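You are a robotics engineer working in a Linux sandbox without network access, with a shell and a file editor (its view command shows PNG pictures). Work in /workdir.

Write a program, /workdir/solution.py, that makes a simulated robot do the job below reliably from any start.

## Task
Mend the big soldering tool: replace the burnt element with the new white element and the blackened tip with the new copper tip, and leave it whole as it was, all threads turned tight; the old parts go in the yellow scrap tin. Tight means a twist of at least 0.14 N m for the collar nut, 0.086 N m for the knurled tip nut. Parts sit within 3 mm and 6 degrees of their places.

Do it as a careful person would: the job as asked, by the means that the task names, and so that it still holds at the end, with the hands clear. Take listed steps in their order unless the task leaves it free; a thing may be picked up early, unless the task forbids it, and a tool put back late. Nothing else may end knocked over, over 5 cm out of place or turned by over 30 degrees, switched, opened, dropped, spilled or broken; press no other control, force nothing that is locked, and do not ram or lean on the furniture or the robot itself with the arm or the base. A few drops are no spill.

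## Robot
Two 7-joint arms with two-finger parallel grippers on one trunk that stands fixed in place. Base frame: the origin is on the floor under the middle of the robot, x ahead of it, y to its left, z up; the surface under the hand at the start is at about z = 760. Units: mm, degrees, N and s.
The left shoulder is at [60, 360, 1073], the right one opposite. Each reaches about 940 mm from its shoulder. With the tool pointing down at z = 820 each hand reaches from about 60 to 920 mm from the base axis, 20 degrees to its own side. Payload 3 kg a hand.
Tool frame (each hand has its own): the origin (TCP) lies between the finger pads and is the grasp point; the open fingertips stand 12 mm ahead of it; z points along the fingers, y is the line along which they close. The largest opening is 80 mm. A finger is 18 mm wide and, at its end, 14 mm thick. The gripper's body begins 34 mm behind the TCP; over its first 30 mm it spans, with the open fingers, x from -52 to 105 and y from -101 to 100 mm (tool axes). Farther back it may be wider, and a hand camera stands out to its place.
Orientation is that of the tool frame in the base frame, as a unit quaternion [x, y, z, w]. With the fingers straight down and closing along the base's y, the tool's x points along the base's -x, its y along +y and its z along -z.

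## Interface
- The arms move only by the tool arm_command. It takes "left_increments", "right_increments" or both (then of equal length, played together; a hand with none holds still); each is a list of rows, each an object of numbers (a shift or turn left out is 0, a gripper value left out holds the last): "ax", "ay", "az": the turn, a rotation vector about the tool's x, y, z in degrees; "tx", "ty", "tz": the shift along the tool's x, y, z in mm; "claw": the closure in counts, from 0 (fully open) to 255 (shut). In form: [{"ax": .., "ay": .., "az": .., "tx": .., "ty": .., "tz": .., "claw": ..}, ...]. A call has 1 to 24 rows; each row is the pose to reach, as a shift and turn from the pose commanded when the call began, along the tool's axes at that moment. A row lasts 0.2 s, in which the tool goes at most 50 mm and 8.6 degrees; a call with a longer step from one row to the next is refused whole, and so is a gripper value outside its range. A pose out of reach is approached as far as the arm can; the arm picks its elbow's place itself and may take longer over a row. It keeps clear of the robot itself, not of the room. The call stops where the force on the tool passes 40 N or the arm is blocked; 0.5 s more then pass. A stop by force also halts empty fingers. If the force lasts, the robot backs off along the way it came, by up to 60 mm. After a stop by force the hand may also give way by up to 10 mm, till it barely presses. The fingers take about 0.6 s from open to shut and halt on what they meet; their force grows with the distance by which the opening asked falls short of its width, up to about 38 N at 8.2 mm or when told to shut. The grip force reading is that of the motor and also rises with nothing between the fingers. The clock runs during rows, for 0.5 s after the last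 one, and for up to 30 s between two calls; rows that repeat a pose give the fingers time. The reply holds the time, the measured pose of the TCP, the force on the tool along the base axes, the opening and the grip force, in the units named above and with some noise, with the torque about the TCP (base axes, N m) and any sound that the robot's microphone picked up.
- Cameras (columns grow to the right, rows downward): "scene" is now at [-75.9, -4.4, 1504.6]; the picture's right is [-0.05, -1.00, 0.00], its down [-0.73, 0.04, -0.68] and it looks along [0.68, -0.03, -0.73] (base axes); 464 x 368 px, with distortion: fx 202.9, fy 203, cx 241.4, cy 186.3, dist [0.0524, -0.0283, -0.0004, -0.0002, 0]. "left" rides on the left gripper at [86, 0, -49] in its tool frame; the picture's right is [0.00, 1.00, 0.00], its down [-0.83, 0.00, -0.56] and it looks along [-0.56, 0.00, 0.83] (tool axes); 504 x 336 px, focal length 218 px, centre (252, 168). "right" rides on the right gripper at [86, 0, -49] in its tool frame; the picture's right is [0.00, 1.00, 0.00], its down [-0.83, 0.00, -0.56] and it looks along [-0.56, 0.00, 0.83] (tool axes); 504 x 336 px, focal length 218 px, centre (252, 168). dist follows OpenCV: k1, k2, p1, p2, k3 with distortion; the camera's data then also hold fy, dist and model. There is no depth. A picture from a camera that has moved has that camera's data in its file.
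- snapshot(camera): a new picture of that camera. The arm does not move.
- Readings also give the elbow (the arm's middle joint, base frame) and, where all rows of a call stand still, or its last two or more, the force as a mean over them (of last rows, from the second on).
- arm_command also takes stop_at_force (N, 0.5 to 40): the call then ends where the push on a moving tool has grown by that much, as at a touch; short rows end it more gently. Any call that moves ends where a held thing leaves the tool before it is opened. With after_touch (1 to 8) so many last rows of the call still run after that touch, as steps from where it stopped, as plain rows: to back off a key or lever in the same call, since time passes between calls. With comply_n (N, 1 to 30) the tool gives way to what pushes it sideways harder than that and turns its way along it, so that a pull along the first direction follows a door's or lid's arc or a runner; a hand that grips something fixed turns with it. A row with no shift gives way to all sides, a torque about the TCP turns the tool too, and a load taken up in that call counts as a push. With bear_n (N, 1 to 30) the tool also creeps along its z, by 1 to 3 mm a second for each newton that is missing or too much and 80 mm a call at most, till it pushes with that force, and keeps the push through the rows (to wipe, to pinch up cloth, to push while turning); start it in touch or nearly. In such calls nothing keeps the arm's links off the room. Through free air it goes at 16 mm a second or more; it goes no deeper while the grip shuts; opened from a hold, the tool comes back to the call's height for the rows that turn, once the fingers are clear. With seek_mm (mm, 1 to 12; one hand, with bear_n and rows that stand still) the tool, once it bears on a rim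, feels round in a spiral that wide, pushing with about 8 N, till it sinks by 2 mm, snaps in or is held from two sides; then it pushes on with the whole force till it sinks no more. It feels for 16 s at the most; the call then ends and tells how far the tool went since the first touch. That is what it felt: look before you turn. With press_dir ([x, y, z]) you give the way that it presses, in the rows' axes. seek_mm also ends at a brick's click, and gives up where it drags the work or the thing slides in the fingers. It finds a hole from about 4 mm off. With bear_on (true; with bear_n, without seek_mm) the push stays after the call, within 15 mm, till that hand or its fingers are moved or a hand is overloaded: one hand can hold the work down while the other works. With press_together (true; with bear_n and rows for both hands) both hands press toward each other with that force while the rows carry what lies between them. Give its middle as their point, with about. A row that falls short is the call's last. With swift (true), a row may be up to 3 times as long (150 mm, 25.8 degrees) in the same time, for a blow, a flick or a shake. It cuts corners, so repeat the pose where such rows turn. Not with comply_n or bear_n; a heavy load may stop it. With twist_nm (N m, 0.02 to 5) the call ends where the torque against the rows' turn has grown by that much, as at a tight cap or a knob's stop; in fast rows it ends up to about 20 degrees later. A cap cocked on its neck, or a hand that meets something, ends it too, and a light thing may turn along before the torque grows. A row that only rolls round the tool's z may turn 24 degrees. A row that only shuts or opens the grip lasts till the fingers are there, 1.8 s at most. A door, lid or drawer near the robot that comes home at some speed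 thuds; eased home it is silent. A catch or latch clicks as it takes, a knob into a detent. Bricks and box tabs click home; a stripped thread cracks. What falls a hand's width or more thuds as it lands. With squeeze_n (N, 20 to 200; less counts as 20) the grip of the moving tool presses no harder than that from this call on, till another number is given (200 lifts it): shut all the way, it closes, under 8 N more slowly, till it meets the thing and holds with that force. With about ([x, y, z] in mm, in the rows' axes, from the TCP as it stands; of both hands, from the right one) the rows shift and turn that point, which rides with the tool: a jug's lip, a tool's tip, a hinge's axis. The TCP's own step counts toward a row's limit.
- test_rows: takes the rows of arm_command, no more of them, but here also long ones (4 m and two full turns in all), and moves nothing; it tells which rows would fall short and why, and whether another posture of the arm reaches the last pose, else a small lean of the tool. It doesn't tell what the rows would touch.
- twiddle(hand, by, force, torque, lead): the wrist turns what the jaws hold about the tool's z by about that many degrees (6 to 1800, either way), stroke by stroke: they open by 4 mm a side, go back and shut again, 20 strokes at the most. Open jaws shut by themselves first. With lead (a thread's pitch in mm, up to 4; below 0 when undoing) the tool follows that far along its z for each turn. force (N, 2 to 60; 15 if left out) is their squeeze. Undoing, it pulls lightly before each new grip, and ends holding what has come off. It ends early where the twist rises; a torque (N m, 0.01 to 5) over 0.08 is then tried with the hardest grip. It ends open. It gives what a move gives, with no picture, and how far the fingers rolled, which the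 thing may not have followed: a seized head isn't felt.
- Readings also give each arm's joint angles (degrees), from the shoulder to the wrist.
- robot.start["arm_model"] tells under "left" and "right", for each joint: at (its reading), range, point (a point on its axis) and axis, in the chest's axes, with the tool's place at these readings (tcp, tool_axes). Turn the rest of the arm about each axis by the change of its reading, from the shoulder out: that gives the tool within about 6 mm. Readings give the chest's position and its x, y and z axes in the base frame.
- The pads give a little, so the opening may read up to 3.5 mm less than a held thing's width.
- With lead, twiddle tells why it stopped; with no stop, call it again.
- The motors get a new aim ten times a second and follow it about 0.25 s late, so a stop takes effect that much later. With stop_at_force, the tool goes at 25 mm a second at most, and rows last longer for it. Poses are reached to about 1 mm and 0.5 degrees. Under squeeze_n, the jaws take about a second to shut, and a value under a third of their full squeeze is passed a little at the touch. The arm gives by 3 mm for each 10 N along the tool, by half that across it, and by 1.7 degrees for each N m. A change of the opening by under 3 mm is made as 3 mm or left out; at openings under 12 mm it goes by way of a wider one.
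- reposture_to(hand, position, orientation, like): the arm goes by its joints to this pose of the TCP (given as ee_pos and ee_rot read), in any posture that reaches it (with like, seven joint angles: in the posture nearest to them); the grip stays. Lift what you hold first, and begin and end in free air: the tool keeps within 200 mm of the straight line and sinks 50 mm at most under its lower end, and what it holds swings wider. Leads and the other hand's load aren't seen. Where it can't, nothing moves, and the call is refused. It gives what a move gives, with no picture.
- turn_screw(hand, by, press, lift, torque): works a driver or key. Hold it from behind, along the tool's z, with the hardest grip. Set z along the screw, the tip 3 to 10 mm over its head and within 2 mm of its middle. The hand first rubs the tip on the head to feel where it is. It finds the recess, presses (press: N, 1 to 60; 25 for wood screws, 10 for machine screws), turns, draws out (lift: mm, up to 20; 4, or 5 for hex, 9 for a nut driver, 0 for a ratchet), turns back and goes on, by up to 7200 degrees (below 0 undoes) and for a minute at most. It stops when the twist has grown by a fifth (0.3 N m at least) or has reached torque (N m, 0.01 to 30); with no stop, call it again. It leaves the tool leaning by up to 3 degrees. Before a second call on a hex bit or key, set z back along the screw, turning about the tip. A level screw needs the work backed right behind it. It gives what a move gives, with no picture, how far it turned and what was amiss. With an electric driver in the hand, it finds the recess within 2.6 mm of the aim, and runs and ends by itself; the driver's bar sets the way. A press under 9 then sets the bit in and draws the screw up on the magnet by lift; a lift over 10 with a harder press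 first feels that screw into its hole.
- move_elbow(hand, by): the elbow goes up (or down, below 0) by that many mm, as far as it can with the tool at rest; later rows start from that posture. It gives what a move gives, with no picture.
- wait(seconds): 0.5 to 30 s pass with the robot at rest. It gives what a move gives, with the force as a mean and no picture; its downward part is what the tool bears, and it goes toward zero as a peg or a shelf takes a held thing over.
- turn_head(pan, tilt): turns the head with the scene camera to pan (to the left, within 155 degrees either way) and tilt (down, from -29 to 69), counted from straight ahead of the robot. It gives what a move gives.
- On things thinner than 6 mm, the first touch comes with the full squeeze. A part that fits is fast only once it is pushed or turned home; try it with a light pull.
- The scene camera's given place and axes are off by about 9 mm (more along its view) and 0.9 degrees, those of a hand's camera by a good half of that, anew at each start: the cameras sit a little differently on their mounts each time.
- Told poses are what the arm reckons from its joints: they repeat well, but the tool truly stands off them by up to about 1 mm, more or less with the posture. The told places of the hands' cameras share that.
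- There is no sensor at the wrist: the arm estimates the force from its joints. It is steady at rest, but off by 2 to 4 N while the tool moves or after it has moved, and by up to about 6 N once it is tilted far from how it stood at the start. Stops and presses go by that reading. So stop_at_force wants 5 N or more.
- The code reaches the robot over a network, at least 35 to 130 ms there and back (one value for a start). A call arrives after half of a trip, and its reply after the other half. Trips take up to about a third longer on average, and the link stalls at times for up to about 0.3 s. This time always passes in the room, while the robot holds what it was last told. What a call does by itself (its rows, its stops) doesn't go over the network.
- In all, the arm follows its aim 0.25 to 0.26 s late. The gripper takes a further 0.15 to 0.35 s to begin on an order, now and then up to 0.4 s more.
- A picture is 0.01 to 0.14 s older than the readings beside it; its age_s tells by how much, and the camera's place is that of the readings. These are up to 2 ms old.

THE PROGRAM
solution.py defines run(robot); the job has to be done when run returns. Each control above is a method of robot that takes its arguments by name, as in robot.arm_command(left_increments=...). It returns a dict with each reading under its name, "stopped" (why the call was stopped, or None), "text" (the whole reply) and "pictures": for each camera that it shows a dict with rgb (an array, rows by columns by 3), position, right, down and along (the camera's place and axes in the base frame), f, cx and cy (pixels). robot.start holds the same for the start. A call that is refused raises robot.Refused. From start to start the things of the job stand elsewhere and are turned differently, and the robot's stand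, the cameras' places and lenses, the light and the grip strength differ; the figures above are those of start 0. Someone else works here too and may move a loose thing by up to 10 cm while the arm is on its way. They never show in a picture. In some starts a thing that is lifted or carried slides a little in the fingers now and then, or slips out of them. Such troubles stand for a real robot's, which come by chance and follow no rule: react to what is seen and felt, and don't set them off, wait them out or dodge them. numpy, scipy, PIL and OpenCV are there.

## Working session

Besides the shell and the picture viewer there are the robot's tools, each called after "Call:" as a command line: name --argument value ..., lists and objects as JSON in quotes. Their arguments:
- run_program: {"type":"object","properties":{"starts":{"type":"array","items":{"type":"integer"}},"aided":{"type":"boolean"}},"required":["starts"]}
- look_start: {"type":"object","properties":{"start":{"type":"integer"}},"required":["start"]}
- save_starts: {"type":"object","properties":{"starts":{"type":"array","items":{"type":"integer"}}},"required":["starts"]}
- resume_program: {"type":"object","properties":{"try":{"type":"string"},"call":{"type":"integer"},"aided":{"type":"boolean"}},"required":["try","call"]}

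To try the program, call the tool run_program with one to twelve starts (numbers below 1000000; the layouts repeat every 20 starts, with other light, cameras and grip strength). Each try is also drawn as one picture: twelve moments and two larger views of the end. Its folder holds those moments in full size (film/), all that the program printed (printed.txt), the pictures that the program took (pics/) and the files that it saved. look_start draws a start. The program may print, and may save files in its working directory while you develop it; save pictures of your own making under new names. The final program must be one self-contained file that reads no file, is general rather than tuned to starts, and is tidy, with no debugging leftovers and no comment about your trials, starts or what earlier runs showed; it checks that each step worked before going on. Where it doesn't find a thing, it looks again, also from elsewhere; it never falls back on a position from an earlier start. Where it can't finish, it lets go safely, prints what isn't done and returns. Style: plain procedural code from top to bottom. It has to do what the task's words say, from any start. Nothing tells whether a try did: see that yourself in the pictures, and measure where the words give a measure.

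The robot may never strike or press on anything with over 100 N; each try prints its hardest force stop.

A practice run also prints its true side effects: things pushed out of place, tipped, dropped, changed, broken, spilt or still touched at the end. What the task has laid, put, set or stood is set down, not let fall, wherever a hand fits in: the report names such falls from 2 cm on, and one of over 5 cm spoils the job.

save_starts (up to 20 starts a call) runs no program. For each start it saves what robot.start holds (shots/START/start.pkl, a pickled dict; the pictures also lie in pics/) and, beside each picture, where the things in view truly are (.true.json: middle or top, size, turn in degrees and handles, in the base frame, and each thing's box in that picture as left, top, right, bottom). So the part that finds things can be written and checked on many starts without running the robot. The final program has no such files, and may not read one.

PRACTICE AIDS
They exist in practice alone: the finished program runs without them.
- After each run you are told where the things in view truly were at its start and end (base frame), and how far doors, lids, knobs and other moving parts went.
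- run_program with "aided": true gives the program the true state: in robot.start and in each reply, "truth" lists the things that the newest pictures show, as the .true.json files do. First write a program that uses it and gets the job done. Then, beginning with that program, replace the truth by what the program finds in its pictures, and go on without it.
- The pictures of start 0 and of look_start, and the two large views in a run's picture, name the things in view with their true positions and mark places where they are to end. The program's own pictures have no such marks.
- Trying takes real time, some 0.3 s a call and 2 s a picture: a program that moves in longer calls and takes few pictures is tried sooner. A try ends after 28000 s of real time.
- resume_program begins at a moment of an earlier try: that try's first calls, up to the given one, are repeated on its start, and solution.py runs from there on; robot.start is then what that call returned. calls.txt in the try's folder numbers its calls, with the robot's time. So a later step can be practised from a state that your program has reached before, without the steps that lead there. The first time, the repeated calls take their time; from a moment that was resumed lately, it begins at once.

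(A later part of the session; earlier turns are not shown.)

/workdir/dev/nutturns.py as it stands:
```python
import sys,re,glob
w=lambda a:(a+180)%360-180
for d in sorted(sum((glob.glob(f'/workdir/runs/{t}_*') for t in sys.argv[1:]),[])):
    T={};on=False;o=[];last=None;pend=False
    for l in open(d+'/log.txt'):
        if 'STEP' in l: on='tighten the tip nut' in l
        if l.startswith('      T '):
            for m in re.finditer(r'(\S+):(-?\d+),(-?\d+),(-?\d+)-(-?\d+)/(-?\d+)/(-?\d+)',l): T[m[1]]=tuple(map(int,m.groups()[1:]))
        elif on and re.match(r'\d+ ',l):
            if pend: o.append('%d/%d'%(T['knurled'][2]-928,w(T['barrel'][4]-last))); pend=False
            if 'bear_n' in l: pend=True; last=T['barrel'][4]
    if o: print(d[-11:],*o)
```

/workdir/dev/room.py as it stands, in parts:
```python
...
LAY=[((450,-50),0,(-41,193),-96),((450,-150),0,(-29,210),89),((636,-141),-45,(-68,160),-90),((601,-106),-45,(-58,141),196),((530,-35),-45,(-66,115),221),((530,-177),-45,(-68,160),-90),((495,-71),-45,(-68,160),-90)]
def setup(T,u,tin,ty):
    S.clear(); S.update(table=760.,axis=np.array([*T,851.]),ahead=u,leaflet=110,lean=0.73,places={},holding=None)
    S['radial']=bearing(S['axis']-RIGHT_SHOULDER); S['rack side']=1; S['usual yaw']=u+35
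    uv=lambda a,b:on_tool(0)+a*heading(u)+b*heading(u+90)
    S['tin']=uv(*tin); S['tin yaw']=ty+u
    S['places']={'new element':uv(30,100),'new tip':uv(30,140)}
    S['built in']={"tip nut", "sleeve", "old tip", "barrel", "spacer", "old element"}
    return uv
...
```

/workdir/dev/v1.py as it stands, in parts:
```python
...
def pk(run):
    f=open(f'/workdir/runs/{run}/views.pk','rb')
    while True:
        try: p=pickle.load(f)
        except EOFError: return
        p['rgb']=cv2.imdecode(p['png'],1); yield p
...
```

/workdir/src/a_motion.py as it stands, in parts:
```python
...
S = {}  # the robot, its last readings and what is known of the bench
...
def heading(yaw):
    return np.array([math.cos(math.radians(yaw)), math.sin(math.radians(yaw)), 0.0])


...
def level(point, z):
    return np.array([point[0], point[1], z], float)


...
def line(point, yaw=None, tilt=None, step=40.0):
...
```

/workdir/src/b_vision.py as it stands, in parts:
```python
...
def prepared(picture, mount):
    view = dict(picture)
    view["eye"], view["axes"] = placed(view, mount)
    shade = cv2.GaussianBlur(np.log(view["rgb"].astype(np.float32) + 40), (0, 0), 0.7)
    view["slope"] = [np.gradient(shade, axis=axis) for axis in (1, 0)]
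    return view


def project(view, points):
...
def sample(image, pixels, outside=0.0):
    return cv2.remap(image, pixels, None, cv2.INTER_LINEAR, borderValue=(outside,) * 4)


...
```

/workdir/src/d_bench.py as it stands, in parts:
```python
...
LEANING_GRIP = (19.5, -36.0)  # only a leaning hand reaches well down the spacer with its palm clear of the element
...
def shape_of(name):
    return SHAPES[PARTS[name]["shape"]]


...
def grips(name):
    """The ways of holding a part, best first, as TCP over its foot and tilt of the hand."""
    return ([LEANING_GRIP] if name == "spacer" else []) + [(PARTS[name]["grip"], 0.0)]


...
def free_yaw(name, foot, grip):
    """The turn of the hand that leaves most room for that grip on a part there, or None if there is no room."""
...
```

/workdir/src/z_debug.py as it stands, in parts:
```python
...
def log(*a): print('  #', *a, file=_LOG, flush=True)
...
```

Call:
run_program --starts '[128,141,155,160,163,164,168,171]' --aided true

```text
start 128: the program ran to its end; ended at 1473 s after 877 calls; force stops 1, the hardest at 40 N; side effects: none; picture: runs/044_start128/film.png
truly, at the start (base frame, mm): steel barrel middle [450.0, -150.0, 907.0], turned -90.0 degrees; vented heat shield middle [450.0, -150.0, 894.0], turned -90.0 degrees; copper tip middle [480.0, -10.0, 790.0], turned 90.0 degrees; tip sleeve middle [450.0, -150.0, 949.0], turned -90.0 degrees; white element middle [480.0, -50.0, 793.0], turned 90.0 degrees; collar nut middle [450.0, -150.0, 867.0], turned -90.0 degrees; knurled tip nut middle [450.0, -150.0, 936.0], turned -90.0 degrees; blackened tip middle [450.0, -150.0, 951.0], turned -90.0 degrees; scrap top [421.0, 60.0, 764.0], turned 89.0 degrees; dispenser cold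 tap lever middle [651.0, 125.0, 1021.0], turned to -0.0 degrees (shut 0.0, open 25.0); dispenser hot tap lever middle [651.0, 235.0, 1021.0], turned to -0.0 degrees (shut 0.0, open 25.0); white water dispenser middle [768.0, 180.0, 1056.0], turned 90.0 degrees; soldering tool leaflet middle [654.0, -177.0, 888.0], turned -90.0 degrees
truly, at the end (base frame, mm): steel barrel middle [450.0, -150.0, 907.0], turned -100.0 degrees; vented heat shield middle [450.0, -150.0, 894.0], turned -103.0 degrees; copper tip middle [450.0, -150.0, 951.0], turned 95.0 degrees; tip sleeve middle [450.0, -150.0, 949.0], turned -104.0 degrees; white element middle [450.0, -150.0, 883.0], turned -79.0 degrees; collar nut middle [450.0, -150.0, 867.0], turned 168.0 degrees; knurled tip nut middle [450.0, -150.0, 936.0], turned 47.0 degrees; burnt element middle [409.0, 79.0, 770.0], turned 28.0 degrees; blackened tip middle [431.0, 74.0, 769.0], turned -160.0 degrees; scrap top [421.0, 60.0, 764.0], turned 89.0 degrees; dispenser hot tap lever middle [651.0, 235.0, 1021.0], turned to -0.0 degrees (shut 0.0, open 25.0); dispenser cold tap lever middle [651.0, 125.0, 1021.0], turned to -0.0 degrees (shut 0.0, open 25.0); soldering tool leaflet middle [654.0, -177.0, 888.0], turned -90.0 degrees; yellow scrap tin middle [421.0, 60.0, 771.0], turned 89.0 degrees
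truly, parts that move: dispenser cold tap lever turns from 0 (shut) to 25 (open) degrees: -0 at the start, -0 to -0 on the way, -0 at the end; dispenser hot tap lever turns from 0 (shut) to 25 (open) degrees: -0 at the start, -0 to -0 on the way, -0 at the end
The soldering tool is mended, with both nuts tight.

start 141: the program ran to its end; ended at 1414 s after 829 calls; force stops 0; side effects: none; picture: runs/044_start141/film.png
truly, at the start (base frame, mm): steel barrel middle [495.0, -71.0, 907.0], turned -135.0 degrees; vented heat shield middle [495.0, -71.0, 894.0], turned -135.0 degrees; copper tip middle [615.0, 7.0, 790.0], turned 45.0 degrees; tip sleeve middle [495.0, -71.0, 949.0], turned -135.0 degrees; white element middle [587.0, -21.0, 793.0], turned 45.0 degrees; collar nut middle [495.0, -71.0, 867.0], turned -135.0 degrees; knurled tip nut middle [495.0, -71.0, 936.0], turned -135.0 degrees; blackened tip middle [495.0, -71.0, 951.0], turned -135.0 degrees; scrap top [547.0, 71.0, 764.0], turned -7.0 degrees; soldering tool leaflet middle [620.0, -234.0, 888.0], turned -135.0 degrees; dispenser cold tap lever middle [832.0, -19.0, 1021.0], turned to -0.0 degrees (shut 0.0, open 25.0); yellow scrap tin middle [547.0, 71.0, 771.0], turned -7.0 degrees; dispenser hot tap lever middle [909.0, 59.0, 1021.0], turned to -0.0 degrees (shut 0.0, open 25.0)
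truly, at the end (base frame, mm): vented heat shield middle [495.0, -70.0, 894.0], turned 128.0 degrees; copper tip middle [495.0, -70.0, 951.0], turned 167.0 degrees; tip sleeve middle [495.0, -70.0, 949.0], turned 113.0 degrees; white element middle [495.0, -71.0, 883.0], turned -39.0 degrees; collar nut middle [495.0, -71.0, 867.0], turned -18.0 degrees; knurled tip nut middle [495.0, -71.0, 936.0], turned -125.0 degrees; burnt element middle [533.0, 55.0, 770.0], turned -111.0 degrees; blackened tip middle [534.0, 84.0, 769.0], turned -108.0 degrees; scrap top [547.0, 71.0, 764.0], turned -7.0 degrees; yellow scrap tin middle [547.0, 71.0, 771.0], turned -7.0 degrees; soldering tool leaflet middle [620.0, -234.0, 888.0], turned -135.0 degrees
truly, parts that move: dispenser cold tap lever turns from 0 (shut) to 25 (open) degrees: -0 at the start, -0 to -0 on the way, -0 at the end; dispenser hot tap lever turns from 0 (shut) to 25 (open) degrees: -0 at the start, -0 to -0 on the way, -0 at the end
The soldering tool is mended, with both nuts tight.

start 155: the program ran to its end; ended at 1512 s after 894 calls; force stops 0; side effects: none; picture: runs/044_start155/film.png
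truly, at the start (base frame, mm): steel barrel middle [566.0, -71.0, 907.0], turned -135.0 degrees; vented heat shield middle [566.0, -71.0, 894.0], turned -135.0 degrees; copper tip middle [686.0, 7.0, 790.0], turned 45.0 degrees; tip sleeve middle [566.0, -71.0, 949.0], turned -135.0 degrees; white element middle [658.0, -21.0, 793.0], turned 45.0 degrees; collar nut middle [566.0, -71.0, 867.0], turned -135.0 degrees; knurled tip nut middle [566.0, -71.0, 936.0], turned -135.0 degrees; blackened tip middle [566.0, -71.0, 951.0], turned -135.0 degrees; scrap top [631.0, 91.0, 764.0], turned -135.0 degrees; soldering tool leaflet middle [691.0, -234.0, 888.0], turned -135.0 degrees; yellow scrap tin middle [631.0, 91.0, 771.0], turned -135.0 degrees; dispenser cold tap lever middle [902.0, -18.0, 1021.0], turned to -0.0 degrees (shut 0.0, open 25.0)
truly, at the end (base frame, mm): steel barrel middle [566.0, -71.0, 907.0], turned 75.0 degrees; vented heat shield middle [566.0, -71.0, 894.0], turned 86.0 degrees; copper tip middle [566.0, -71.0, 951.0], turned -118.0 degrees; tip sleeve middle [566.0, -71.0, 949.0], turned 74.0 degrees; white element middle [566.0, -71.0, 883.0], turned -76.0 degrees; collar nut middle [566.0, -71.0, 867.0], turned -11.0 degrees; knurled tip nut middle [566.0, -71.0, 936.0], turned -131.0 degrees; burnt element middle [622.0, 114.0, 770.0], turned -56.0 degrees; blackened tip middle [645.0, 101.0, 769.0], turned -43.0 degrees; scrap top [631.0, 91.0, 764.0], turned -135.0 degrees; soldering tool leaflet middle [691.0, -234.0, 888.0], turned -135.0 degrees; yellow scrap tin middle [631.0, 91.0, 771.0], turned -135.0 degrees
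truly, parts that move: dispenser cold tap lever turns from 0 (shut) to 25 (open) degrees: -0 at the start, -0 to -0 on the way, -0 at the end; dispenser hot tap lever turns from 0 (shut) to 25 (open) degrees: -0 at the start, -0 to -0 on the way, -0 at the end
The soldering tool is mended, with both nuts tight.

start 160: the program ran to its end; ended at 1364 s after 859 calls; force stops 0; side effects: none; picture: runs/044_start160/film.png
truly, at the start (base frame, mm): steel barrel middle [566.0, -141.0, 907.0], turned -135.0 degrees; vented heat shield middle [566.0, -141.0, 894.0], turned -135.0 degrees; copper tip middle [686.0, -64.0, 790.0], turned 45.0 degrees; tip sleeve middle [566.0, -141.0, 949.0], turned -135.0 degrees; white element middle [658.0, -92.0, 793.0], turned 45.0 degrees; collar nut middle [566.0, -141.0, 867.0], turned -135.0 degrees; knurled tip nut middle [566.0, -141.0, 936.0], turned -135.0 degrees; blackened tip middle [566.0, -141.0, 951.0], turned -135.0 degrees; scrap top [534.0, -53.0, 764.0], turned 58.0 degrees; dispenser cold tap lever middle [902.0, -89.0, 1021.0], turned to -0.0 degrees (shut 0.0, open 25.0); soldering tool leaflet middle [691.0, -305.0, 888.0], turned -135.0 degrees; yellow scrap tin middle [534.0, -53.0, 771.0], turned 58.0 degrees; dispenser hot tap lever middle [980.0, -11.0, 1021.0], turned to -0.0 degrees (shut 0.0, open 25.0)
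truly, at the end (base frame, mm): vented heat shield middle [565.0, -142.0, 894.0], turned 100.0 degrees; copper tip middle [565.0, -142.0, 951.0], turned -109.0 degrees; tip sleeve middle [565.0, -142.0, 949.0], turned 73.0 degrees; white element middle [566.0, -141.0, 883.0], turned -38.0 degrees; collar nut middle [566.0, -141.0, 867.0], turned -1.0 degrees; knurled tip nut middle [565.0, -142.0, 936.0], turned -137.0 degrees; burnt element middle [521.0, -30.0, 770.0], turned 160.0 degrees; blackened tip middle [549.0, -47.0, 769.0], turned -47.0 degrees; scrap top [534.0, -53.0, 764.0], turned 58.0 degrees; yellow scrap tin middle [534.0, -53.0, 771.0], turned 58.0 degrees; soldering tool leaflet middle [691.0, -305.0, 888.0], turned -135.0 degrees
truly, parts that move: dispenser cold tap lever turns from 0 (shut) to 25 (open) degrees: -0 at the start, -0 to -0 on the way, -0 at the end; dispenser hot tap lever turns from 0 (shut) to 25 (open) degrees: -0 at the start, -0 to -0 on the way, -0 at the end
The soldering tool is mended, with both nuts tight.

start 163: the program ran to its end; ended at 1391 s after 853 calls; force stops 0; side effects: none; picture: runs/044_start163/film.png
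truly, at the start (base frame, mm): steel barrel middle [636.0, -141.0, 907.0], turned -135.0 degrees; vented heat shield middle [636.0, -141.0, 894.0], turned -135.0 degrees; copper tip middle [757.0, -64.0, 790.0], turned 45.0 degrees; tip sleeve middle [636.0, -141.0, 949.0], turned -135.0 degrees; white element middle [728.0, -92.0, 793.0], turned 45.0 degrees; collar nut middle [636.0, -141.0, 867.0], turned -135.0 degrees; knurled tip nut middle [636.0, -141.0, 936.0], turned -135.0 degrees; blackened tip middle [636.0, -141.0, 951.0], turned -135.0 degrees; scrap top [701.0, 20.0, 764.0], turned -135.0 degrees; yellow scrap tin middle [701.0, 20.0, 771.0], turned -135.0 degrees
truly, at the end (base frame, mm): steel barrel middle [636.0, -141.0, 907.0], turned 88.0 degrees; vented heat shield middle [636.0, -141.0, 894.0], turned 101.0 degrees; copper tip middle [636.0, -141.0, 951.0], turned -103.0 degrees; tip sleeve middle [636.0, -141.0, 949.0], turned 78.0 degrees; white element middle [636.0, -141.0, 883.0], turned -39.0 degrees; collar nut middle [636.0, -141.0, 867.0], turned 83.0 degrees; knurled tip nut middle [636.0, -141.0, 936.0], turned -141.0 degrees; burnt element middle [719.0, 11.0, 770.0], turned -38.0 degrees; blackened tip middle [712.0, 33.0, 769.0], turned -35.0 degrees; scrap top [701.0, 20.0, 764.0], turned -135.0 degrees; yellow scrap tin middle [701.0, 20.0, 771.0], turned -135.0 degrees; soldering tool leaflet middle [761.0, -305.0, 888.0], turned -135.0 degrees
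truly, parts that move: dispenser cold tap lever turns from 0 (shut) to 25 (open) degrees: -0 at the start, -0 to -0 on the way, -0 at the end; dispenser hot tap lever turns from 0 (shut) to 25 (open) degrees: -0 at the start, -0 to -0 on the way, -0 at the end
The soldering tool is mended, with both nuts tight.

start 164: the program ran to its end; ended at 1447 s after 844 calls; force stops 0; side effects: none; picture: runs/044_start164/film.png
truly, at the start (base frame, mm): steel barrel middle [601.0, -106.0, 907.0], turned -135.0 degrees; vented heat shield middle [601.0, -106.0, 894.0], turned -135.0 degrees; copper tip middle [721.0, -28.0, 790.0], turned 45.0 degrees; tip sleeve middle [601.0, -106.0, 949.0], turned -135.0 degrees; white element middle [693.0, -57.0, 793.0], turned 45.0 degrees; collar nut middle [601.0, -106.0, 867.0], turned -135.0 degrees; knurled tip nut middle [601.0, -106.0, 936.0], turned -135.0 degrees; blackened tip middle [601.0, -106.0, 951.0], turned -135.0 degrees; scrap top [660.0, 35.0, 764.0], turned 151.0 degrees; soldering tool leaflet middle [726.0, -269.0, 888.0], turned -135.0 degrees; yellow scrap tin middle [660.0, 35.0, 771.0], turned 151.0 degrees
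truly, at the end (base frame, mm): steel barrel middle [602.0, -106.0, 907.0], turned 85.0 degrees; vented heat shield middle [601.0, -106.0, 894.0], turned 99.0 degrees; copper tip middle [601.0, -106.0, 951.0], turned -105.0 degrees; tip sleeve middle [602.0, -106.0, 949.0], turned 72.0 degrees; white element middle [601.0, -106.0, 883.0], turned -48.0 degrees; collar nut middle [601.0, -106.0, 867.0], turned -138.0 degrees; knurled tip nut middle [602.0, -106.0, 936.0], turned -136.0 degrees; burnt element middle [656.0, 57.0, 770.0], turned 51.0 degrees; blackened tip middle [648.0, 33.0, 769.0], turned 73.0 degrees; scrap top [660.0, 35.0, 764.0], turned 151.0 degrees; yellow scrap tin middle [660.0, 35.0, 771.0], turned 151.0 degrees; soldering tool leaflet middle [726.0, -269.0, 888.0], turned -135.0 degrees
truly, parts that move: dispenser cold tap lever turns from 0 (shut) to 25 (open) degrees: -0 at the start, -0 to -0 on the way, -0 at the end; dispenser hot tap lever turns from 0 (shut) to 25 (open) degrees: -0 at the start, -0 to -0 on the way, -0 at the end
The soldering tool is mended, with both nuts tight.

start 168: the program ran to its end; ended at 675 s after 415 calls; force stops 0; side effects: none; picture: runs/044_start168/film.png
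truly, at the start (base frame, mm): steel barrel middle [450.0, -150.0, 907.0], turned -90.0 degrees; vented heat shield middle [450.0, -150.0, 894.0], turned -90.0 degrees; copper tip middle [480.0, -10.0, 790.0], turned 90.0 degrees; tip sleeve middle [450.0, -150.0, 949.0], turned -90.0 degrees; white element middle [480.0, -50.0, 793.0], turned 90.0 degrees; collar nut middle [450.0, -150.0, 867.0], turned -90.0 degrees; knurled tip nut middle [450.0, -150.0, 936.0], turned -90.0 degrees; blackened tip middle [450.0, -150.0, 951.0], turned -90.0 degrees; scrap top [421.0, 60.0, 764.0], turned 89.0 degrees; dispenser cold tap lever middle [651.0, 125.0, 1021.0], turned to -0.0 degrees (shut 0.0, open 25.0); dispenser hot tap lever middle [651.0, 235.0, 1021.0], turned to -0.0 degrees (shut 0.0, open 25.0); white water dispenser middle [768.0, 180.0, 1056.0], turned 90.0 degrees; yellow scrap tin middle [421.0, 60.0, 771.0], turned 89.0 degrees; soldering tool leaflet middle [654.0, -177.0, 888.0], turned -90.0 degrees
truly, at the end (base frame, mm): ceramic spacer middle [447.0, -301.0, 768.0], turned -123.0 degrees; steel barrel middle [494.0, -291.0, 791.0], turned -77.0 degrees; vented heat shield middle [493.0, -291.0, 778.0], turned -76.0 degrees; copper tip middle [480.0, -10.0, 790.0], turned 90.0 degrees; tip sleeve middle [431.0, -258.0, 769.0], turned -76.0 degrees; white element middle [450.0, -150.0, 883.0], turned 15.0 degrees; collar nut middle [493.0, -291.0, 776.0], turned -178.0 degrees; knurled tip nut middle [389.0, -280.0, 768.0], turned 79.0 degrees; burnt element middle [396.0, 69.0, 770.0], turned -159.0 degrees; blackened tip middle [421.0, 75.0, 769.0], turned 8.0 degrees; scrap top [421.0, 60.0, 764.0], turned 89.0 degrees; soldering tool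 leaflet middle [654.0, -177.0, 888.0], turned -90.0 degrees; dispenser hot tap lever middle [651.0, 235.0, 1021.0], turned to -0.0 degrees (shut 0.0, open 25.0); dispenser cold tap lever middle [651.0, 125.0, 1021.0], turned to -0.0 degrees (shut 0.0, open 25.0)
truly, parts that move: dispenser cold tap lever turns from 0 (shut) to 25 (open) degrees: -0 at the start, -0 to -0 on the way, -0 at the end; dispenser hot tap lever turns from 0 (shut) to 25 (open) degrees: -0 at the start, -0 to -0 on the way, -0 at the end
Stopped because the spacer is not to be found where the hand can take it. Not done: put back the spacer; put back barrel, shield and collar; fit the copper tip; put back the sleeve; put back the tip nut; tighten the tip nut; tighten the collar nut; take the hand clear.

start 171: the program ran to its end; ended at 1406 s after 816 calls; force stops 0; side effects: none; picture: runs/044_start171/film.png
truly, at the start (base frame, mm): steel barrel middle [530.0, -177.0, 907.0], turned -135.0 degrees; vented heat shield middle [530.0, -177.0, 894.0], turned -135.0 degrees; copper tip middle [651.0, -99.0, 790.0], turned 45.0 degrees; tip sleeve middle [530.0, -177.0, 949.0], turned -135.0 degrees; white element middle [622.0, -127.0, 793.0], turned 45.0 degrees; collar nut middle [530.0, -177.0, 867.0], turned -135.0 degrees; knurled tip nut middle [530.0, -177.0, 936.0], turned -135.0 degrees; blackened tip middle [530.0, -177.0, 951.0], turned -135.0 degrees; scrap top [572.0, -38.0, 764.0], turned -33.0 degrees; soldering tool leaflet middle [655.0, -340.0, 888.0], turned -135.0 degrees; dispenser cold tap lever middle [867.0, -125.0, 1021.0], turned to -0.0 degrees (shut 0.0, open 25.0); dispenser hot tap lever middle [945.0, -47.0, 1021.0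], turned to -0.0 degrees (shut 0.0, open 25.0)
truly, at the end (base frame, mm): steel barrel middle [531.0, -177.0, 907.0], turned 89.0 degrees; vented heat shield middle [530.0, -177.0, 894.0], turned 107.0 degrees; copper tip middle [531.0, -177.0, 951.0], turned -87.0 degrees; tip sleeve middle [531.0, -177.0, 949.0], turned 105.0 degrees; white element middle [530.0, -177.0, 883.0], turned -104.0 degrees; collar nut middle [530.0, -177.0, 867.0], turned -162.0 degrees; knurled tip nut middle [531.0, -177.0, 936.0], turned -142.0 degrees; burnt element middle [538.0, -46.0, 770.0], turned -122.0 degrees; blackened tip middle [589.0, -47.0, 769.0], turned 59.0 degrees; scrap top [572.0, -38.0, 764.0], turned -33.0 degrees; yellow scrap tin middle [572.0, -38.0, 771.0], turned -33.0 degrees; soldering tool leaflet middle [655.0, -340.0, 888.0], turned -135.0 degrees
truly, parts that move: dispenser cold tap lever turns from 0 (shut) to 25 (open) degrees: -0 at the start, -0 to -0 on the way, -0 at the end; dispenser hot tap lever turns from 0 (shut) to 25 (open) degrees: -0 at the start, -0 to -0 on the way, -0 at the end
The soldering tool is mended, with both nuts tight.
```

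```bash
cd /workdir; awk '/STEP put back the spacer/,0' runs/044_start168/log.txt | cut -c1-170 | sed -E 's/ er .*//' | head -70; grep -n "spacer:" runs/044_start168/log.txt | sed -E 's/^([0-9]+):.*(spacer:[^ ]+).*/\1 \2/' | tail -5
```

```text
  # STEP put back the spacer
360 rise<find_again<take p 448.7,-150.9,1034.9 y35 t0 e -0.6,-0.2,-0.2
361 find_again<take<transfer p 358.1,-330.4,1034.5 y95 t0 e -0.3,-0.2,-0.6
362 look<find_again<take p 358.8,-330.4,871.5 y95 t0 e 0.4,-0.2,-0.6
363 snap right look<find_again<take
  # HIGH spacer [ 0.  -2.   0.7] 0.48 872.0509169776689 94.7102692556908 4.710269255690811
364 find_again<take<transfer p 358.9,-330.3,871.7 y5 t0 e 0.5,-0.1,-0.4
365 look<find_again<take p 358.6,-332.4,811.4 y5 t0 e 0.2,-0.2,-0.7
      T spacer:447,-301,760-776/-123/0
366 snap right look<find_again<take
  # CLOSE spacer [ 358.4 -332.   760.5] [ 0.  -1.8  0.4] 0.24 true [88.6 31.  -0.5] yaw -123 tilt 0
367 settle<take<transfer p 358.4,-332.1,801 y5 t-36 e 0,-0.1,-0.6
368 settle<take<transfer p 358.2,-332,801.3 y5 t-36 e -0.2,0,-0.3
369 take<transfer<run p 358.9,-331.9,779.4 y5 t-36 e 0.5,0.1,-0.2
370 jaws<take<transfer p 358.9,-331.9,779.5 y5 t-36 e 0.5,0.1,-0.1
  # MISSED spacer None 0.0
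371 jaws<take<transfer p 358.9,-331.9,779.5 y5 t-36 e 0.5,0.1,-0.1
372 rise<take<transfer p 358.2,-331.4,889.6 y5 t-36 e -0.2,0.6,-0.5
373 rise<take<transfer p 357.6,-331.6,1034.4 y5 t0 e -0.8,0.4,-0.7
374 find_again<take<transfer p 357.3,-331.1,1034.9 y95 t0 e -1.1,0.9,-0.2
375 look<find_again<take p 357.9,-331.4,872.3 y95 t0 e -0.5,0.6,0.2
376 snap right look<find_again<take
  # HIGH spacer [ 1.3 10.2  0.1] 0.06 872.0509169776689 94.7102692556908 4.710269255690811
377 rise<search<find_again p 357.2,-331.3,1035.1 y95 t0 e -1.2,0.7,0
378 look<search<find_again p 357.5,-331.3,1034.9 y-32 t0 e -0.9,0.7,-0.2
379 snap right look<search<find_again
380 look<search<find_again p 357.6,-331.3,1034.9 y58 t0 e -0.8,0.7,-0.2
381 snap right look<search<find_again
382 look<search<find_again p 358,-331.3,1034.7 y148 t0 e -0.4,0.7,-0.4
383 snap right look<search<find_again
  # SEARCH spacer [ 314.3 -372.9  760.4] 0.14
384 look<search<find_again p 357.7,-331.5,1034.8 y-2 t0 e -0.7,0.5,-0.3
385 look<search<find_again p 357.6,-330.9,1035.2 y-32 t0 e -0.8,1.1,0.1
386 snap right look<search<find_again
387 look<search<find_again p 357.5,-331.1,1034.8 y58 t0 e -0.9,0.9,-0.3
388 snap right look<search<find_again
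389 look<search<find_again p 357.9,-331,1034.9 y148 t0 e -0.5,1,-0.2
390 snap right look<search<find_again
  # SEARCH spacer [ 446.  -302.6  760.4] 0.52
391 look<search<find_again p 430.3,-306.8,1034.9 y-2 t0 e -1.1,0.7,-0.2
392 look<search<find_again p 444.6,-301.9,1035.2 y-32 t0 e -1.4,0.7,0.1
393 snap right look<search<find_again
394 look<search<find_again p 444.8,-302,1034.9 y58 t0 e -1.2,0.6,-0.2
395 snap right look<search<find_again
396 look<search<find_again p 445.1,-302.2,1035.1 y148 t0 e -0.9,0.4,0
397 snap right look<search<find_again
  # SEARCH spacer [ 445.9 -302.9  760.6] 0.53
398 look<search<find_again p 445.1,-302.3,1035.4 y-2 t0 e -0.8,0.6,0.3
399 look<search<find_again p 444.9,-302.1,1035.7 y-32 t0 e -1,0.8,0.6
400 snap right look<search<find_again
401 look<search<find_again p 444.9,-302.2,1035.1 y58 t0 e -1,0.7,0
402 snap right look<search<find_again
403 look<search<find_again p 445.1,-302.3,1035.2 y148 t0 e -0.8,0.6,0.1
404 snap right look<search<find_again
  # SEARCH spacer [ 446.  -302.7  760. ] 0.53
405 look<search<find_again p 445,-301.9,1035 y-2 t0 e -1,0.9,-0.1
406 look<search<find_again p 444.9,-302,1035.1 y-32 t0 e -1.1,0.7,0
407 snap right look<search<find_again
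408 look<search<find_again p 444.9,-301.9,1035.1 y58 t0 e -1.1,0.8,0
409 snap right look<search<find_again
410 look<search<find_again p 445.1,-301.8,1035.4 y148 t0 e -0.9,0.9,0.3
411 snap right look<search<find_again
  # SEARCH spacer [ 445.9 -302.7  760. ] 0.53
  # GIVEUP the spacer is not to be found where the hand can take it
412 jaws<release<let_go p 445.1,-301.8,1035.4 y148 t0 e -0.9,0.9,0.3
433 spacer:360,-329,785-801/-114/0
435 spacer:359,-330,774-790/-114/0
437 spacer:359,-330,763-779/-114/0
440 spacer:359,-330,760-776/-114/0
552 spacer:447,-301,760-776/-123/0
```

```bash
cd /workdir; ls dev; cat dev/room.py | head -60; ls runs/044_start168/pics | tail -5; python3 dev/nutturns.py 044; for s in 128 141 155 160 163 164 171; do grep "TIGHTEN" runs/044_start$s/log.txt | tail -n +14| awk '{printf "%s ", $4}'; grep "COLLAR\|# NUT" runs/044_start$s/log.txt | awk '{printf "%s %s; ", $2,$3}'; echo; done; grep -B3 -A3 "limit at 40" runs/044_start128/log.txt | cut -c1-200
```

```text
aided1.py
aided2.py
aided3.py
build.sh
cal1.py
cal2.py
collar.py
collar2.py
collar3.py
exp.sh
exp1.py
exp2.py
exp3.py
exp4.py
exp5.py
exp6.py
final.py
k1.py
k2.py
k3.py
k4.py
kin.py
last.sh
layouts.py
lib.py
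lib0.py
lib1.py
lib2.py
lib3.py
mock.py
mont.py
mounts.pkl
names.py
nuttest.py
nutturns.py
parts.pkl
room.py
room2.py
room3.py
room4.py
short.py
slides.py
slides2.py
sliptest.py
sounds.py
t1.py
t2.py
t3.py
t4.py
v1.py
v2.py
v3.py
v4.py
v5.py
v6.py
v7.py
vload.py
import sys,glob
for f in sorted(glob.glob('/workdir/src/[a-y]_*.py')): exec(''.join(l for l in open(f) if '#DBG' not in l))
np.set_printoptions(precision=1,suppress=True)
LAY=[((450,-50),0,(-41,193),-96),((450,-150),0,(-29,210),89),((636,-141),-45,(-68,160),-90),((601,-106),-45,(-58,141),196),((530,-35),-45,(-66,115),221),((530,-177),-45,(-68,160),-90),((495,-71),-45,(-68,160),-90)]
def setup(T,u,tin,ty):
    S.clear(); S.update(table=760.,axis=np.array([*T,851.]),ahead=u,leaflet=110,lean=0.73,places={},holding=None)
    S['radial']=bearing(S['axis']-RIGHT_SHOULDER); S['rack side']=1; S['usual yaw']=u+35
    uv=lambda a,b:on_tool(0)+a*heading(u)+b*heading(u+90)
    S['tin']=uv(*tin); S['tin yaw']=ty+u
    S['places']={'new element':uv(30,100),'new tip':uv(30,140)}
    S['built in']={"tip nut", "sleeve", "old tip", "barrel", "spacer", "old element"}
    return uv
if __name__=='__main__':
  rng=np.random.default_rng(0)
  for L in LAY:
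    uv=setup(*L); out=[]
    for name in ('tip nut','sleeve','old tip','barrel','spacer'):
        S['built in'].discard(name)
        if name=='old tip': continue
        for a,b in SPOTS:
            f=uv(a,-b)
            if spot_is_free(name,f):
                y=free_yaw(name,f); out.append('%s %s y%d g%.0f'%(name,(a,b),y-L[1],clearance(f+PARTS[name]['grip']*UP,y,PARTS[name]['tilt'],PARTS[name]['width']+16,name))); S['places'][name]=f; break
    print(L[0],*out,sep=' | ')
    res=[]; base=S['places']['spacer'].copy(); del S['places']['new element']
    for k in range(150):
        f=base+rng.uniform(30,100)*heading(rng.uniform(0,360)); d=f-on_tool(0)
        if d@heading(L[1])<-110 or d@heading(L[1]+90)<-215 or np.linalg.norm(d)<70 or beyond_tin(f)<20 or min(np.linalg.norm(f-p) for n,p in S['places'].items() if n!='spacer')<40: continue
        a=free_yaw('spacer',f) is not None
        old=dict(PARTS['spacer']); PARTS['spacer'].update(grip=23.5,tilt=0); b=free_yaw('spacer',f) is not None; PARTS['spacer'].update(old)
        res.append((a,b))
    print('     moved: room tilted/straight',np.mean(res,0).round(2).tolist(),len(res))
461_right.png
463_right.json
463_right.png
465_right.json
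465_right.png
44_start128 4/-75 3/-11 3/0 2/0 2/-1 1/0 1/0 0/-1 0/0 0/-122 0/-177 0/-178 0/-179
44_start141 3/-3 3/-10 2/-4 2/-1 1/-2 1/-13 0/-2 0/-9 0/-128 0/-162 0/-173 0/-178 0/-179
44_start155 3/-4 3/0 2/-1 2/-1 1/-1 1/-1 0/0 0/-1 0/-160 0/-178 0/-179 0/-179 0/-179
44_start160 3/-4 3/-1 2/-1 2/-1 1/-1 1/-1 0/0 0/-1 0/-155 0/-178 0/-169 0/-177 0/-178
44_start163 3/-4 3/-2 2/-1 2/-2 1/0 1/-1 0/-1 0/0 0/-157 0/-167 0/-179 0/-178 0/-178
44_start164 3/-3 3/-1 2/-1 2/-1 1/0 1/-1 0/-1 0/-1 0/-159 0/-178 0/-179 0/-179 0/-179
44_start171 3/-5 3/0 2/-1 2/-1 1/-2 1/-2 0/-1 0/-2 0/-157 0/-177 0/-178 0/179 0/-178
0.77 0.48 0.44 0.67 COLLAR 91.6; NUT -0.9; COLLAR 95.3; COLLAR 96.6; COLLAR 89.8; 
0.15 0.40 0.50 0.67 COLLAR 90.3; NUT -0.6; COLLAR 94.9; COLLAR 98.2; COLLAR 91.3; 
0.69 0.21 0.23 0.18 COLLAR 90.6; NUT 0.9; COLLAR 92.9; COLLAR 97.8; COLLAR 89.5; 
0.17 0.28 0.30 0.25 COLLAR 89.6; NUT 0.1; COLLAR 94.4; COLLAR 97.9; COLLAR 90.6; 
0.43 0.57 0.57 0.55 COLLAR 88.1; NUT 0.1; COLLAR 91.9; COLLAR 98.2; COLLAR 89.8; 
0.18 0.27 0.30 0.24 COLLAR 88.9; NUT 0.4; COLLAR 92.0; COLLAR 96.7; COLLAR 88.7; 
0.39 0.41 0.22 0.31 COLLAR 90.3; NUT 0.8; COLLAR 94.3; COLLAR 99.2; COLLAR 90.4; 
      T sleeve:450,-149,941-959/-146/0 white:450,-150,851-917/-64/0 knurled:450,-150,932-950/-105/0
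571 roll<turn_nut<tighten_nut p 449.1,-149.1,950.9 y170 t-0 e 0,0,0 er 0,0,0 F -0.8,-0.1,-0.1 M 0.07,-0.15,-0.05 w 19.6 g 28.9 J 34,-7,-6,147,-1,40,-141 bear_n=24
     | heard: snap
     | stopped in row 3 (right hand): the force on the tool passed its limit at 40 N (the readings are from after the
      T barrel:451,-150,876-938/-159/0 shield:451,-150,878-910/-170/0 copper:451,-149,922-980/38/0 sleeve:451,-150,940-958/-157/0 white:450,-150,850-916/-74/0 knurled:451,-150,931-948/-123/0
572 jaws<turn_nut<tighten_nut p 449,-149.2,950.8 y170 t-0 e -0.1,-0.1,-0.1 er 0,0,0 F 0,0.1,-0.4 M 0.06,-0.16,0.07 w 31.6 g 0.0 J 34,-7,-6,147,-1,40,-141
      T barrel:450,-150,876-938/-159/0 shield:450,-150,878-910/-170/0 copper:450,-149,922-980/38/0 knurled:450,-150,931-948/-123/0
```

```bash
cd /workdir; cat > dev/moved.py <<'E'
import glob,re,numpy as np
n=0
for d in sorted(glob.glob('/workdir/runs/0[234]*')):
    try: L=open(d+'/log.txt').read().split('\n')
    except: continue
    if not any('STEP' in l for l in L): continue
    n+=1; T={}; last=''; step=''; held=set()
    for l in L:
        if 'STEP' in l: step=l[9:]
        if re.match(r'\d+ ',l): last=l
        if l.startswith('      T '):
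            for m in re.finditer(r'(\S+):(-?\d+),(-?\d+),(-?\d+)-(-?\d+)/(-?\d+)/(-?\d+)',l):
                v=np.array(list(map(int,m.groups()[1:]))); o=T.get(m[1])
                if o is not None and o[2]<763 and v[2]<763 and np.hypot(*(v-o)[:2])>12 and v[5]<20 and m[1] not in('shield','collar'):
                    print(d[-12:],m[1],o[:2],'->',v[:2],'d %d'%np.hypot(*(v-o)[:2]),'|',step,'|',last[:70])
                T[m[1]]=v
print(n)
E
python3 dev/moved.py | cut -c1-200
```

```text
/036_start61 sleeve [ 399 -131] -> [ 357 -177] d 62 | put back the sleeve | 460 look<find_again<take p 399.7,-131.7,813.2 y-10 t0 e 0.3,-1.2,-0.8 
/036_start62 knurled [ 389 -180] -> [ 439 -132] d 69 | put back the tip nut | 503 take<transfer<run p 388.6,-180.6,781.3 y35 t0 e -0.1,0.2,0.1 er -0
041_start105 spacer [339 -99] -> [ 388 -145] d 67 | put back the spacer | 353 look<find_again<take p 338.1,-99.1,813.2 y-40 t0 e -0.7,0.8,0.4 er
041_start113 spacer [ 375 -135] -> [412 -79] d 67 | put back the spacer | 370 look<find_again<take p 372.3,-135.6,811.7 y-40 t0 e -0.3,1.2,-0.9 
043_start155 knurled [ 433 -121] -> [ 468 -172] d 61 | put back the tip nut | 509 settle<take<transfer p 431.6,-122.8,800 y-10 t0 e -0.7,0.5,-0 er 0
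043_start155 knurled [ 468 -172] -> [ 481 -191] d 23 | put back the tip nut | 510 settle<take<transfer p 432.9,-123.7,800.2 y-10 t0 e 0.6,-0.4,0.2 e
044_start155 spacer [ 375 -135] -> [ 415 -215] d 89 | put back the spacer | 366 look<find_again<take p 374.5,-136.8,811.5 y-40 t0 e -0.3,-0.1,-0.2
044_start168 spacer [ 359 -330] -> [ 447 -301] d 92 | put back the spacer | 365 look<find_again<take p 358.6,-332.4,811.4 y5 t0 e 0.2,-0.2,-0.7 er
62
```

```bash
cd /workdir; cat dev/room4.py | head -50; cat dev/layouts.py | head -30; cat dev/kin.py | head -60
```

```text
from room import *
for L in (LAY[0],LAY[2]):
  for name,pl,built in (('sleeve',{'tip nut':(-60,130)},{'new element','spacer','barrel','new tip'}),('spacer',{'tip nut':(-60,130),'sleeve':(-18,108),'barrel':(45,140)},{'new element'})):
    uv=setup(*L); S['places']={n:uv(a,-b) for n,(a,b) in pl.items()}; S['built in']=built
    print(L[0],name,'(columns v from -20 to -220)')
    for a in range(90,-131,-15):
        row=''
        for b in range(20,221,10):
            f=uv(a,-b); g=[free_yaw(name,f,g) is not None for g in grips(name)]
            row+=' ' + ('o' if min(np.linalg.norm(f-p)-shape_of(n)[0][0]-shape_of(name)[0][0] for n,p in S['places'].items())<3 else '.' if g[0] else ',' if any(g) else 'X')
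        print('%5d'%a,row)
import json,glob,numpy as np,math
for s in range(14):
    T={}
    for f in glob.glob(f'/workdir/shots/{s}/pics/*.true.json'):
        j=json.load(open(f)); j=j['things'] if isinstance(j,dict) else j
        for x in j: T[x['name']]=x
    c=np.array(T['collar nut']['centre'][:2]); lf=T['soldering tool leaflet']
    u=0 if s in(2,8,12) else -45
    U=np.array([math.cos(math.radians(u)),math.sin(math.radians(u))]);V=np.array([-U[1],U[0]])
    f=lambda n:(lambda d:(round(d@U),round(d@V)))(np.array(T[n]['centre'][:2])-c) if n in T else None
    t=T.get('yellow scrap tin',{})
    print(s,c,u,'tin',f('yellow scrap tin'),t.get('yaw',0)-u,t.get('size'),'el',f('white element'),'leaf',f('soldering tool leaflet'), 'radial %.0f'%math.degrees(math.atan2(c[1]+360,c[0]-60)))
import numpy as np,pickle,math
from scipy.spatial.transform import Rotation as Rot
np.set_printoptions(precision=1,suppress=True,linewidth=200)
def rod(a,t):
    K=np.array([[0,-a[2],a[1]],[a[2],0,-a[0]],[-a[1],a[0],0]]);return np.eye(3)+math.sin(t)*K+(1-math.cos(t))*K@K
class Arm:
    def __init__(s,m,chest):
        s.at=np.array(m['at']);s.rng=np.array(m['range']);s.pt=np.array(m['point'])+chest;s.ax=np.array(m['axis']);s.ax/=np.linalg.norm(s.ax,axis=1)[:,None]
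        s.tcp=np.array(m['tcp'])+chest;s.R=np.array(m['tool_axes']).T
    def fk(s,q):
        R=np.eye(3);t=np.zeros(3);P=[];A=[]
        for i in range(7):
            P.append(R@s.pt[i]+t);A.append(R@s.ax[i])
            Q=rod(s.ax[i],math.radians(q[i]-s.at[i]));t=R@(s.pt[i]-Q@s.pt[i])+t;R=R@Q
        return R@s.tcp+t,R@s.R,np.array(P),np.array(A)
    def ik(s,p,R,q,w=0.0,n=60,ref=None):
        q=np.array(q,float);mid=s.rng.mean(1);half=(s.rng[:,1]-s.rng[:,0])/2
        for it in range(n):
            x,X,P,A=s.fk(q)
            e=np.r_[(p-x)/300,Rot.from_matrix(R@X.T).as_rotvec()]
            J=np.vstack([np.cross(A,x-P).T/300,A.T])
            Ji=J.T@np.linalg.inv(J@J.T+1e-3*np.eye(6))
            g=-w*((q-mid)/half)**5 if ref is None else -w*np.radians(q-ref)
            d=Ji@e+(np.eye(7)-Ji@J)@g*(it<n-8)
            d*=min(1,.4/max(1e-9,np.abs(d).max()))
            q=np.clip(q+np.degrees(d),s.rng[:,0],s.rng[:,1])
        return q,np.linalg.norm(e)
def down(yaw,tilt=0):
    return Rot.from_euler('z',yaw,degrees=True).as_matrix()@Rot.from_euler('y',-tilt,degrees=True).as_matrix()@np.diag([-1.,1,-1])
d=pickle.load(open('/workdir/shots/2/start.pkl','rb'))
ARM={h:Arm(d['arm_model'][h],np.array(d['chest position'])) for h in('left','right')}
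```

View /workdir/runs/044_start168/film.png

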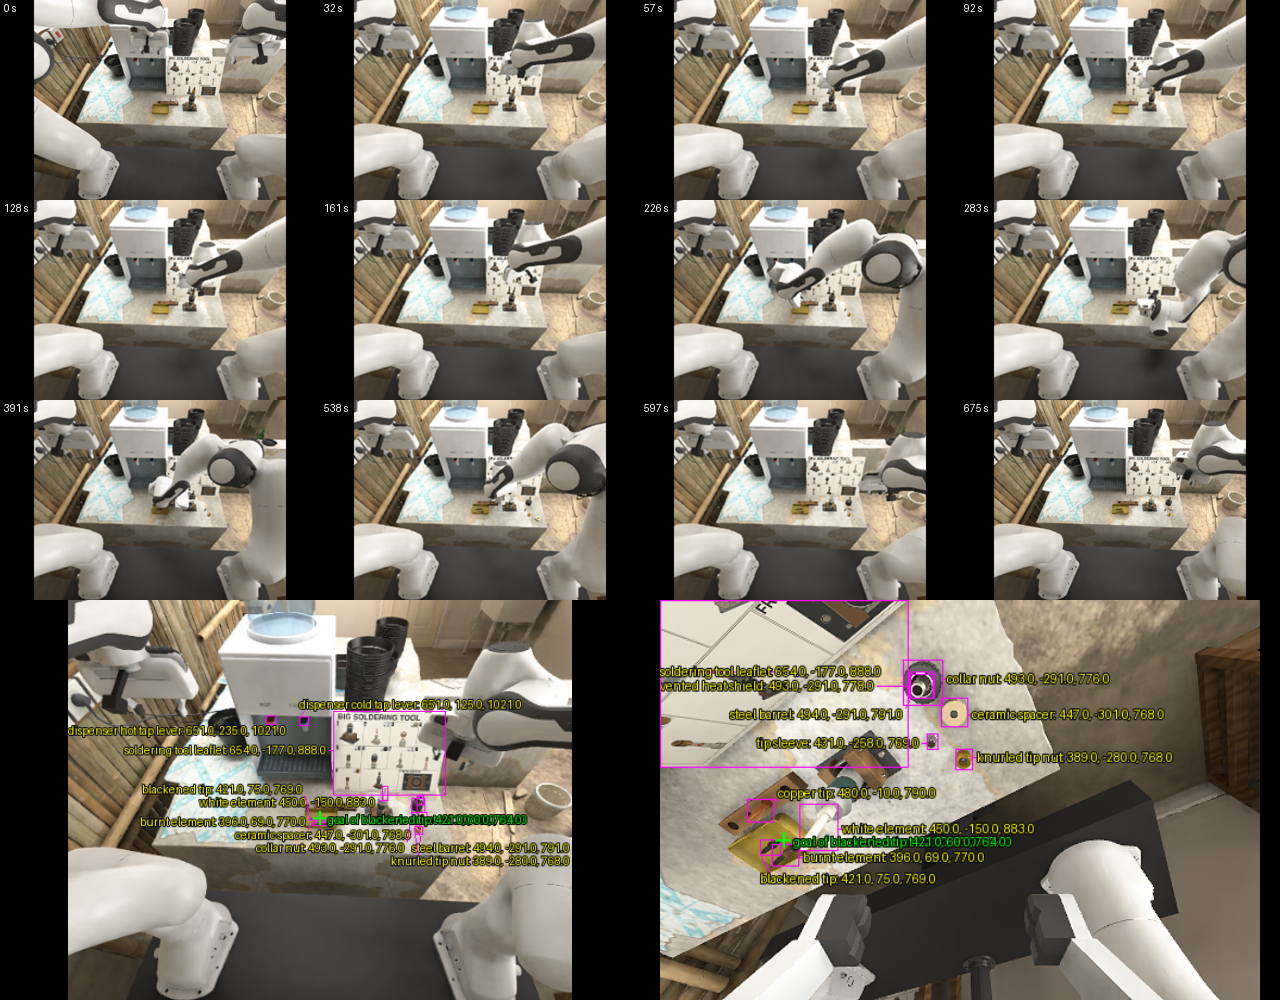

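```bash
cd /workdir/dev; cat > room5.py <<'E'
from room import *
SP={'tip nut':(-60,130),'sleeve':(-18,108),'barrel':(45,140),'spacer':(-90,180)}
CASES=[('spacer',['tip nut','sleeve','barrel'],{'new element'}),('barrel',['tip nut','sleeve'],{'new element','spacer'}),('sleeve',['tip nut'],{'new element','spacer','barrel','new tip'}),('tip nut',[],{'new element','spacer','barrel','new tip','sleeve'}),('head',[],{'new element','spacer'})]
SP['head']=(-60,130)
rng=np.random.default_rng(1)
for name,others,built in CASES:
  res=[]; bad=[]
  for L in LAY:
    uv=setup(*L); S['leaflet']=106.5; S['built in']=built
    for k in range(120):
        S['places']={n:uv(SP[n][0],-SP[n][1]) for n in others}
        if name in('spacer','barrel'): S['places']['new tip']=uv(30,140)
        a,b=np.array(SP[name])+rng.uniform(55,100)*heading(rng.uniform(0,360))[:2]; f=uv(a,-b); r=np.max(shape_of(name),axis=0)[0]
        if a<-125+r or b>230-r or a>106-r-8 or np.hypot(a,b)<45+r+5 or any(np.linalg.norm(f-p)<r+shape_of(n)[0][0]+8 for n,p in S['places'].items()): continue
        G=grips(name); G2=G+([LEANING_GRIP] if name in('sleeve','tip nut') else [])
        x=any(free_yaw(name,f,g) is not None for g in G); y=any(free_yaw(name,f,g) is not None for g in G2)
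        S['places']={}
        z=any(free_yaw(name,f,g) is not None for g in G); w=any(free_yaw(name,f,g) is not None for g in G2)
        res.append((x,y,z,w))
        if not w: bad.append((round(a),round(b)))
  print(name,len(res),'now, +lean, +clear, +both',np.round(100*np.mean(res,0)),bad[:25])
E
python3 room5.py
```

```text
spacer 224 now, +lean, +clear, +both [ 84.  84. 100. 100.] []
barrel 277 now, +lean, +clear, +both [96. 96. 96. 96.] [(46, 54), (47, 52), (-12, 69), (60, 60), (41, 60), (60, 53), (34, 65), (21, 68), (60, 54), (59, 49), (-6, 71), (52, 49)]
sleeve 678 now, +lean, +clear, +both [88. 88. 88. 88.] [(-61, 25), (-46, 43), (51, 56), (59, 62), (54, 59), (-54, 31), (-48, 48), (59, 66), (33, 60), (-49, 37), (-53, 30), (-48, 49), (-56, 33), (52, 73), (55, 48), (59, 67), (-62, 43), (-46, 43), (34, 53), (49, 63), (16, 57), (47, 52), (-34, 54), (47, 37), (-42, 40)]
tip nut 610 now, +lean, +clear, +both [93. 93. 93. 93.] [(-58, 45), (-10, 66), (-2, 64), (-54, 49), (-49, 38), (-14, 64), (-34, 63), (-38, 48), (-34, 58), (-49, 51), (-60, 38), (-48, 47), (6, 62), (-22, 61), (-48, 53), (-54, 32), (-36, 59), (-46, 53), (-14, 70), (-23, 60), (7, 63), (-25, 58), (13, 72), (-10, 64), (-38, 62)]
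head 489 now, +lean, +clear, +both [97. 97. 97. 97.] [(-62, 35), (-33, 63), (-10, 70), (7, 70), (-62, 34), (-1, 72), (-65, 36), (-22, 69), (8, 73), (18, 68), (-57, 41), (-31, 66), (5, 74), (-46, 55), (-54, 47), (-33, 65), (-24, 69)]
```

View /workdir/runs/044_start168/pics/465_right.png

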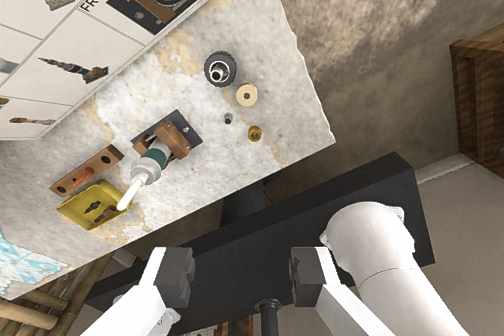

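```bash
cd /workdir/dev; cat v1.py | head -30; cat > edges.py <<'E'
from v1 import *
runs=['044_start160','044_start141','043_start142','044_start163','044_start164','043_start145','044_start128','044_start171','044_start155']
tiles=[]
for r in runs:
    V=pk(r); St=V[-1]['S']; ax,ah=St['axis'],St['ahead']
    U,W=np.meshgrid(np.arange(-170,131,1.0),np.arange(-300,41,1.0),indexing='ij')
    P=level(ax,760)+U[::-1,::-1,None]*heading(ah)+W[::-1,::-1,None]*heading(ah+90)
    ims=[]
    for v in V[1:11]:
        if v['cam']!='right': continue
        rgb=cv2.imdecode(v['png'],1) if 'rgb' not in v else v['rgb']
        w=prepared(dict(v,rgb=rgb),St['mount']); px=project(w,P); im=sample(rgb.astype(np.float32),px,np.nan); im[px[...,1]>235]=np.nan; ims.append(im)
    im=np.nan_to_num(np.nanmedian(ims,0)).astype(np.uint8).copy()
    for a,b in [(-55,190),(-12,185),(45,172),(-90,150),(0,0)]: cv2.circle(im,(40+b,130-a),14,(255,0,0),1)
    cv2.line(im,(270,0),(270,300),(0,255,0)); cv2.line(im,(0,255),(340,255),(0,255,0)); cv2.putText(im,r[4:],(5,15),0,.5,(255,255,0))
    tiles.append(im)
cv2.imwrite('/workdir/pics/edges.png',np.vstack([np.hstack(tiles[i:i+3]) for i in (0,3,6)])[...,::-1])
E
python3 edges.py 2>&1 | tail -3
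```

```text
from lib import *
import collections
def pk(run):
    f=open(f'/workdir/runs/{run}/views.pk','rb')
    while True:
        try: p=pickle.load(f)
        except EOFError: return
        p['rgb']=cv2.imdecode(p['png'],1); yield p
def tin_filling(view, tin, yaw):
    spots = grid(50, 2.0)
    spots = spots[np.abs(spots[:, 1]) <= 28]
    floor = tin + 8 * UP + spots[:, :1] * heading(yaw) + spots[:, 1:2] * heading(yaw + 90)
    y = sample(yellowness(view), project(view, floor[None]))[0]
    return 4 * np.sum(y < 0.5 * np.percentile(y, 75)), round(float(np.percentile(y,75)),2)
if __name__=='__main__':
  D=collections.defaultdict(list)
  for d in sorted(glob.glob('/workdir/runs/02[45]*')):
    run=os.path.basename(d); o=[]
    for p in pk(run):
        s=p['S']
        if 'check_hold' in p['who']:
            v=prepared(p,s['mount']); n=s['holding']
            sh={'barrel':HANGING_BARREL,'new element':SHAPES['element'],'new tip':SHAPES['tip']}.get(n) or SHAPES[n]
            ft=s['pos']+s['rot']@s['held foot']
            z,m=height_of([v],sh,ft,14); z0,m0=height_of([v],sh,ft,2)
            D[n].append('%.1f/%.2f'%(z-ft[2],m)+('' if abs(z-ft[2])<2 else '(%.2f)'%m0))
        if 'find_tin' in p['who']:
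            v=prepared(p,s['mount']); t,y,m=spot_tin([v],level(s['tin'],s['table']),130); o.append((tin_filling(v,t,y),round(m,2)))
    print(run,*o)
  for k,v in D.items(): print(k,*v)
    V=pk(r); St=V[-1]['S']; ax,ah=St['axis'],St['ahead']
                ~^^^^
TypeError: 'generator' object is not subscriptable
```

```bash
cd /workdir/dev; sed -i 's/V=pk(r);/V=list(pk(r));/' edges.py; python3 edges.py 2>&1 | tail -3
```

```text
(no output)
```

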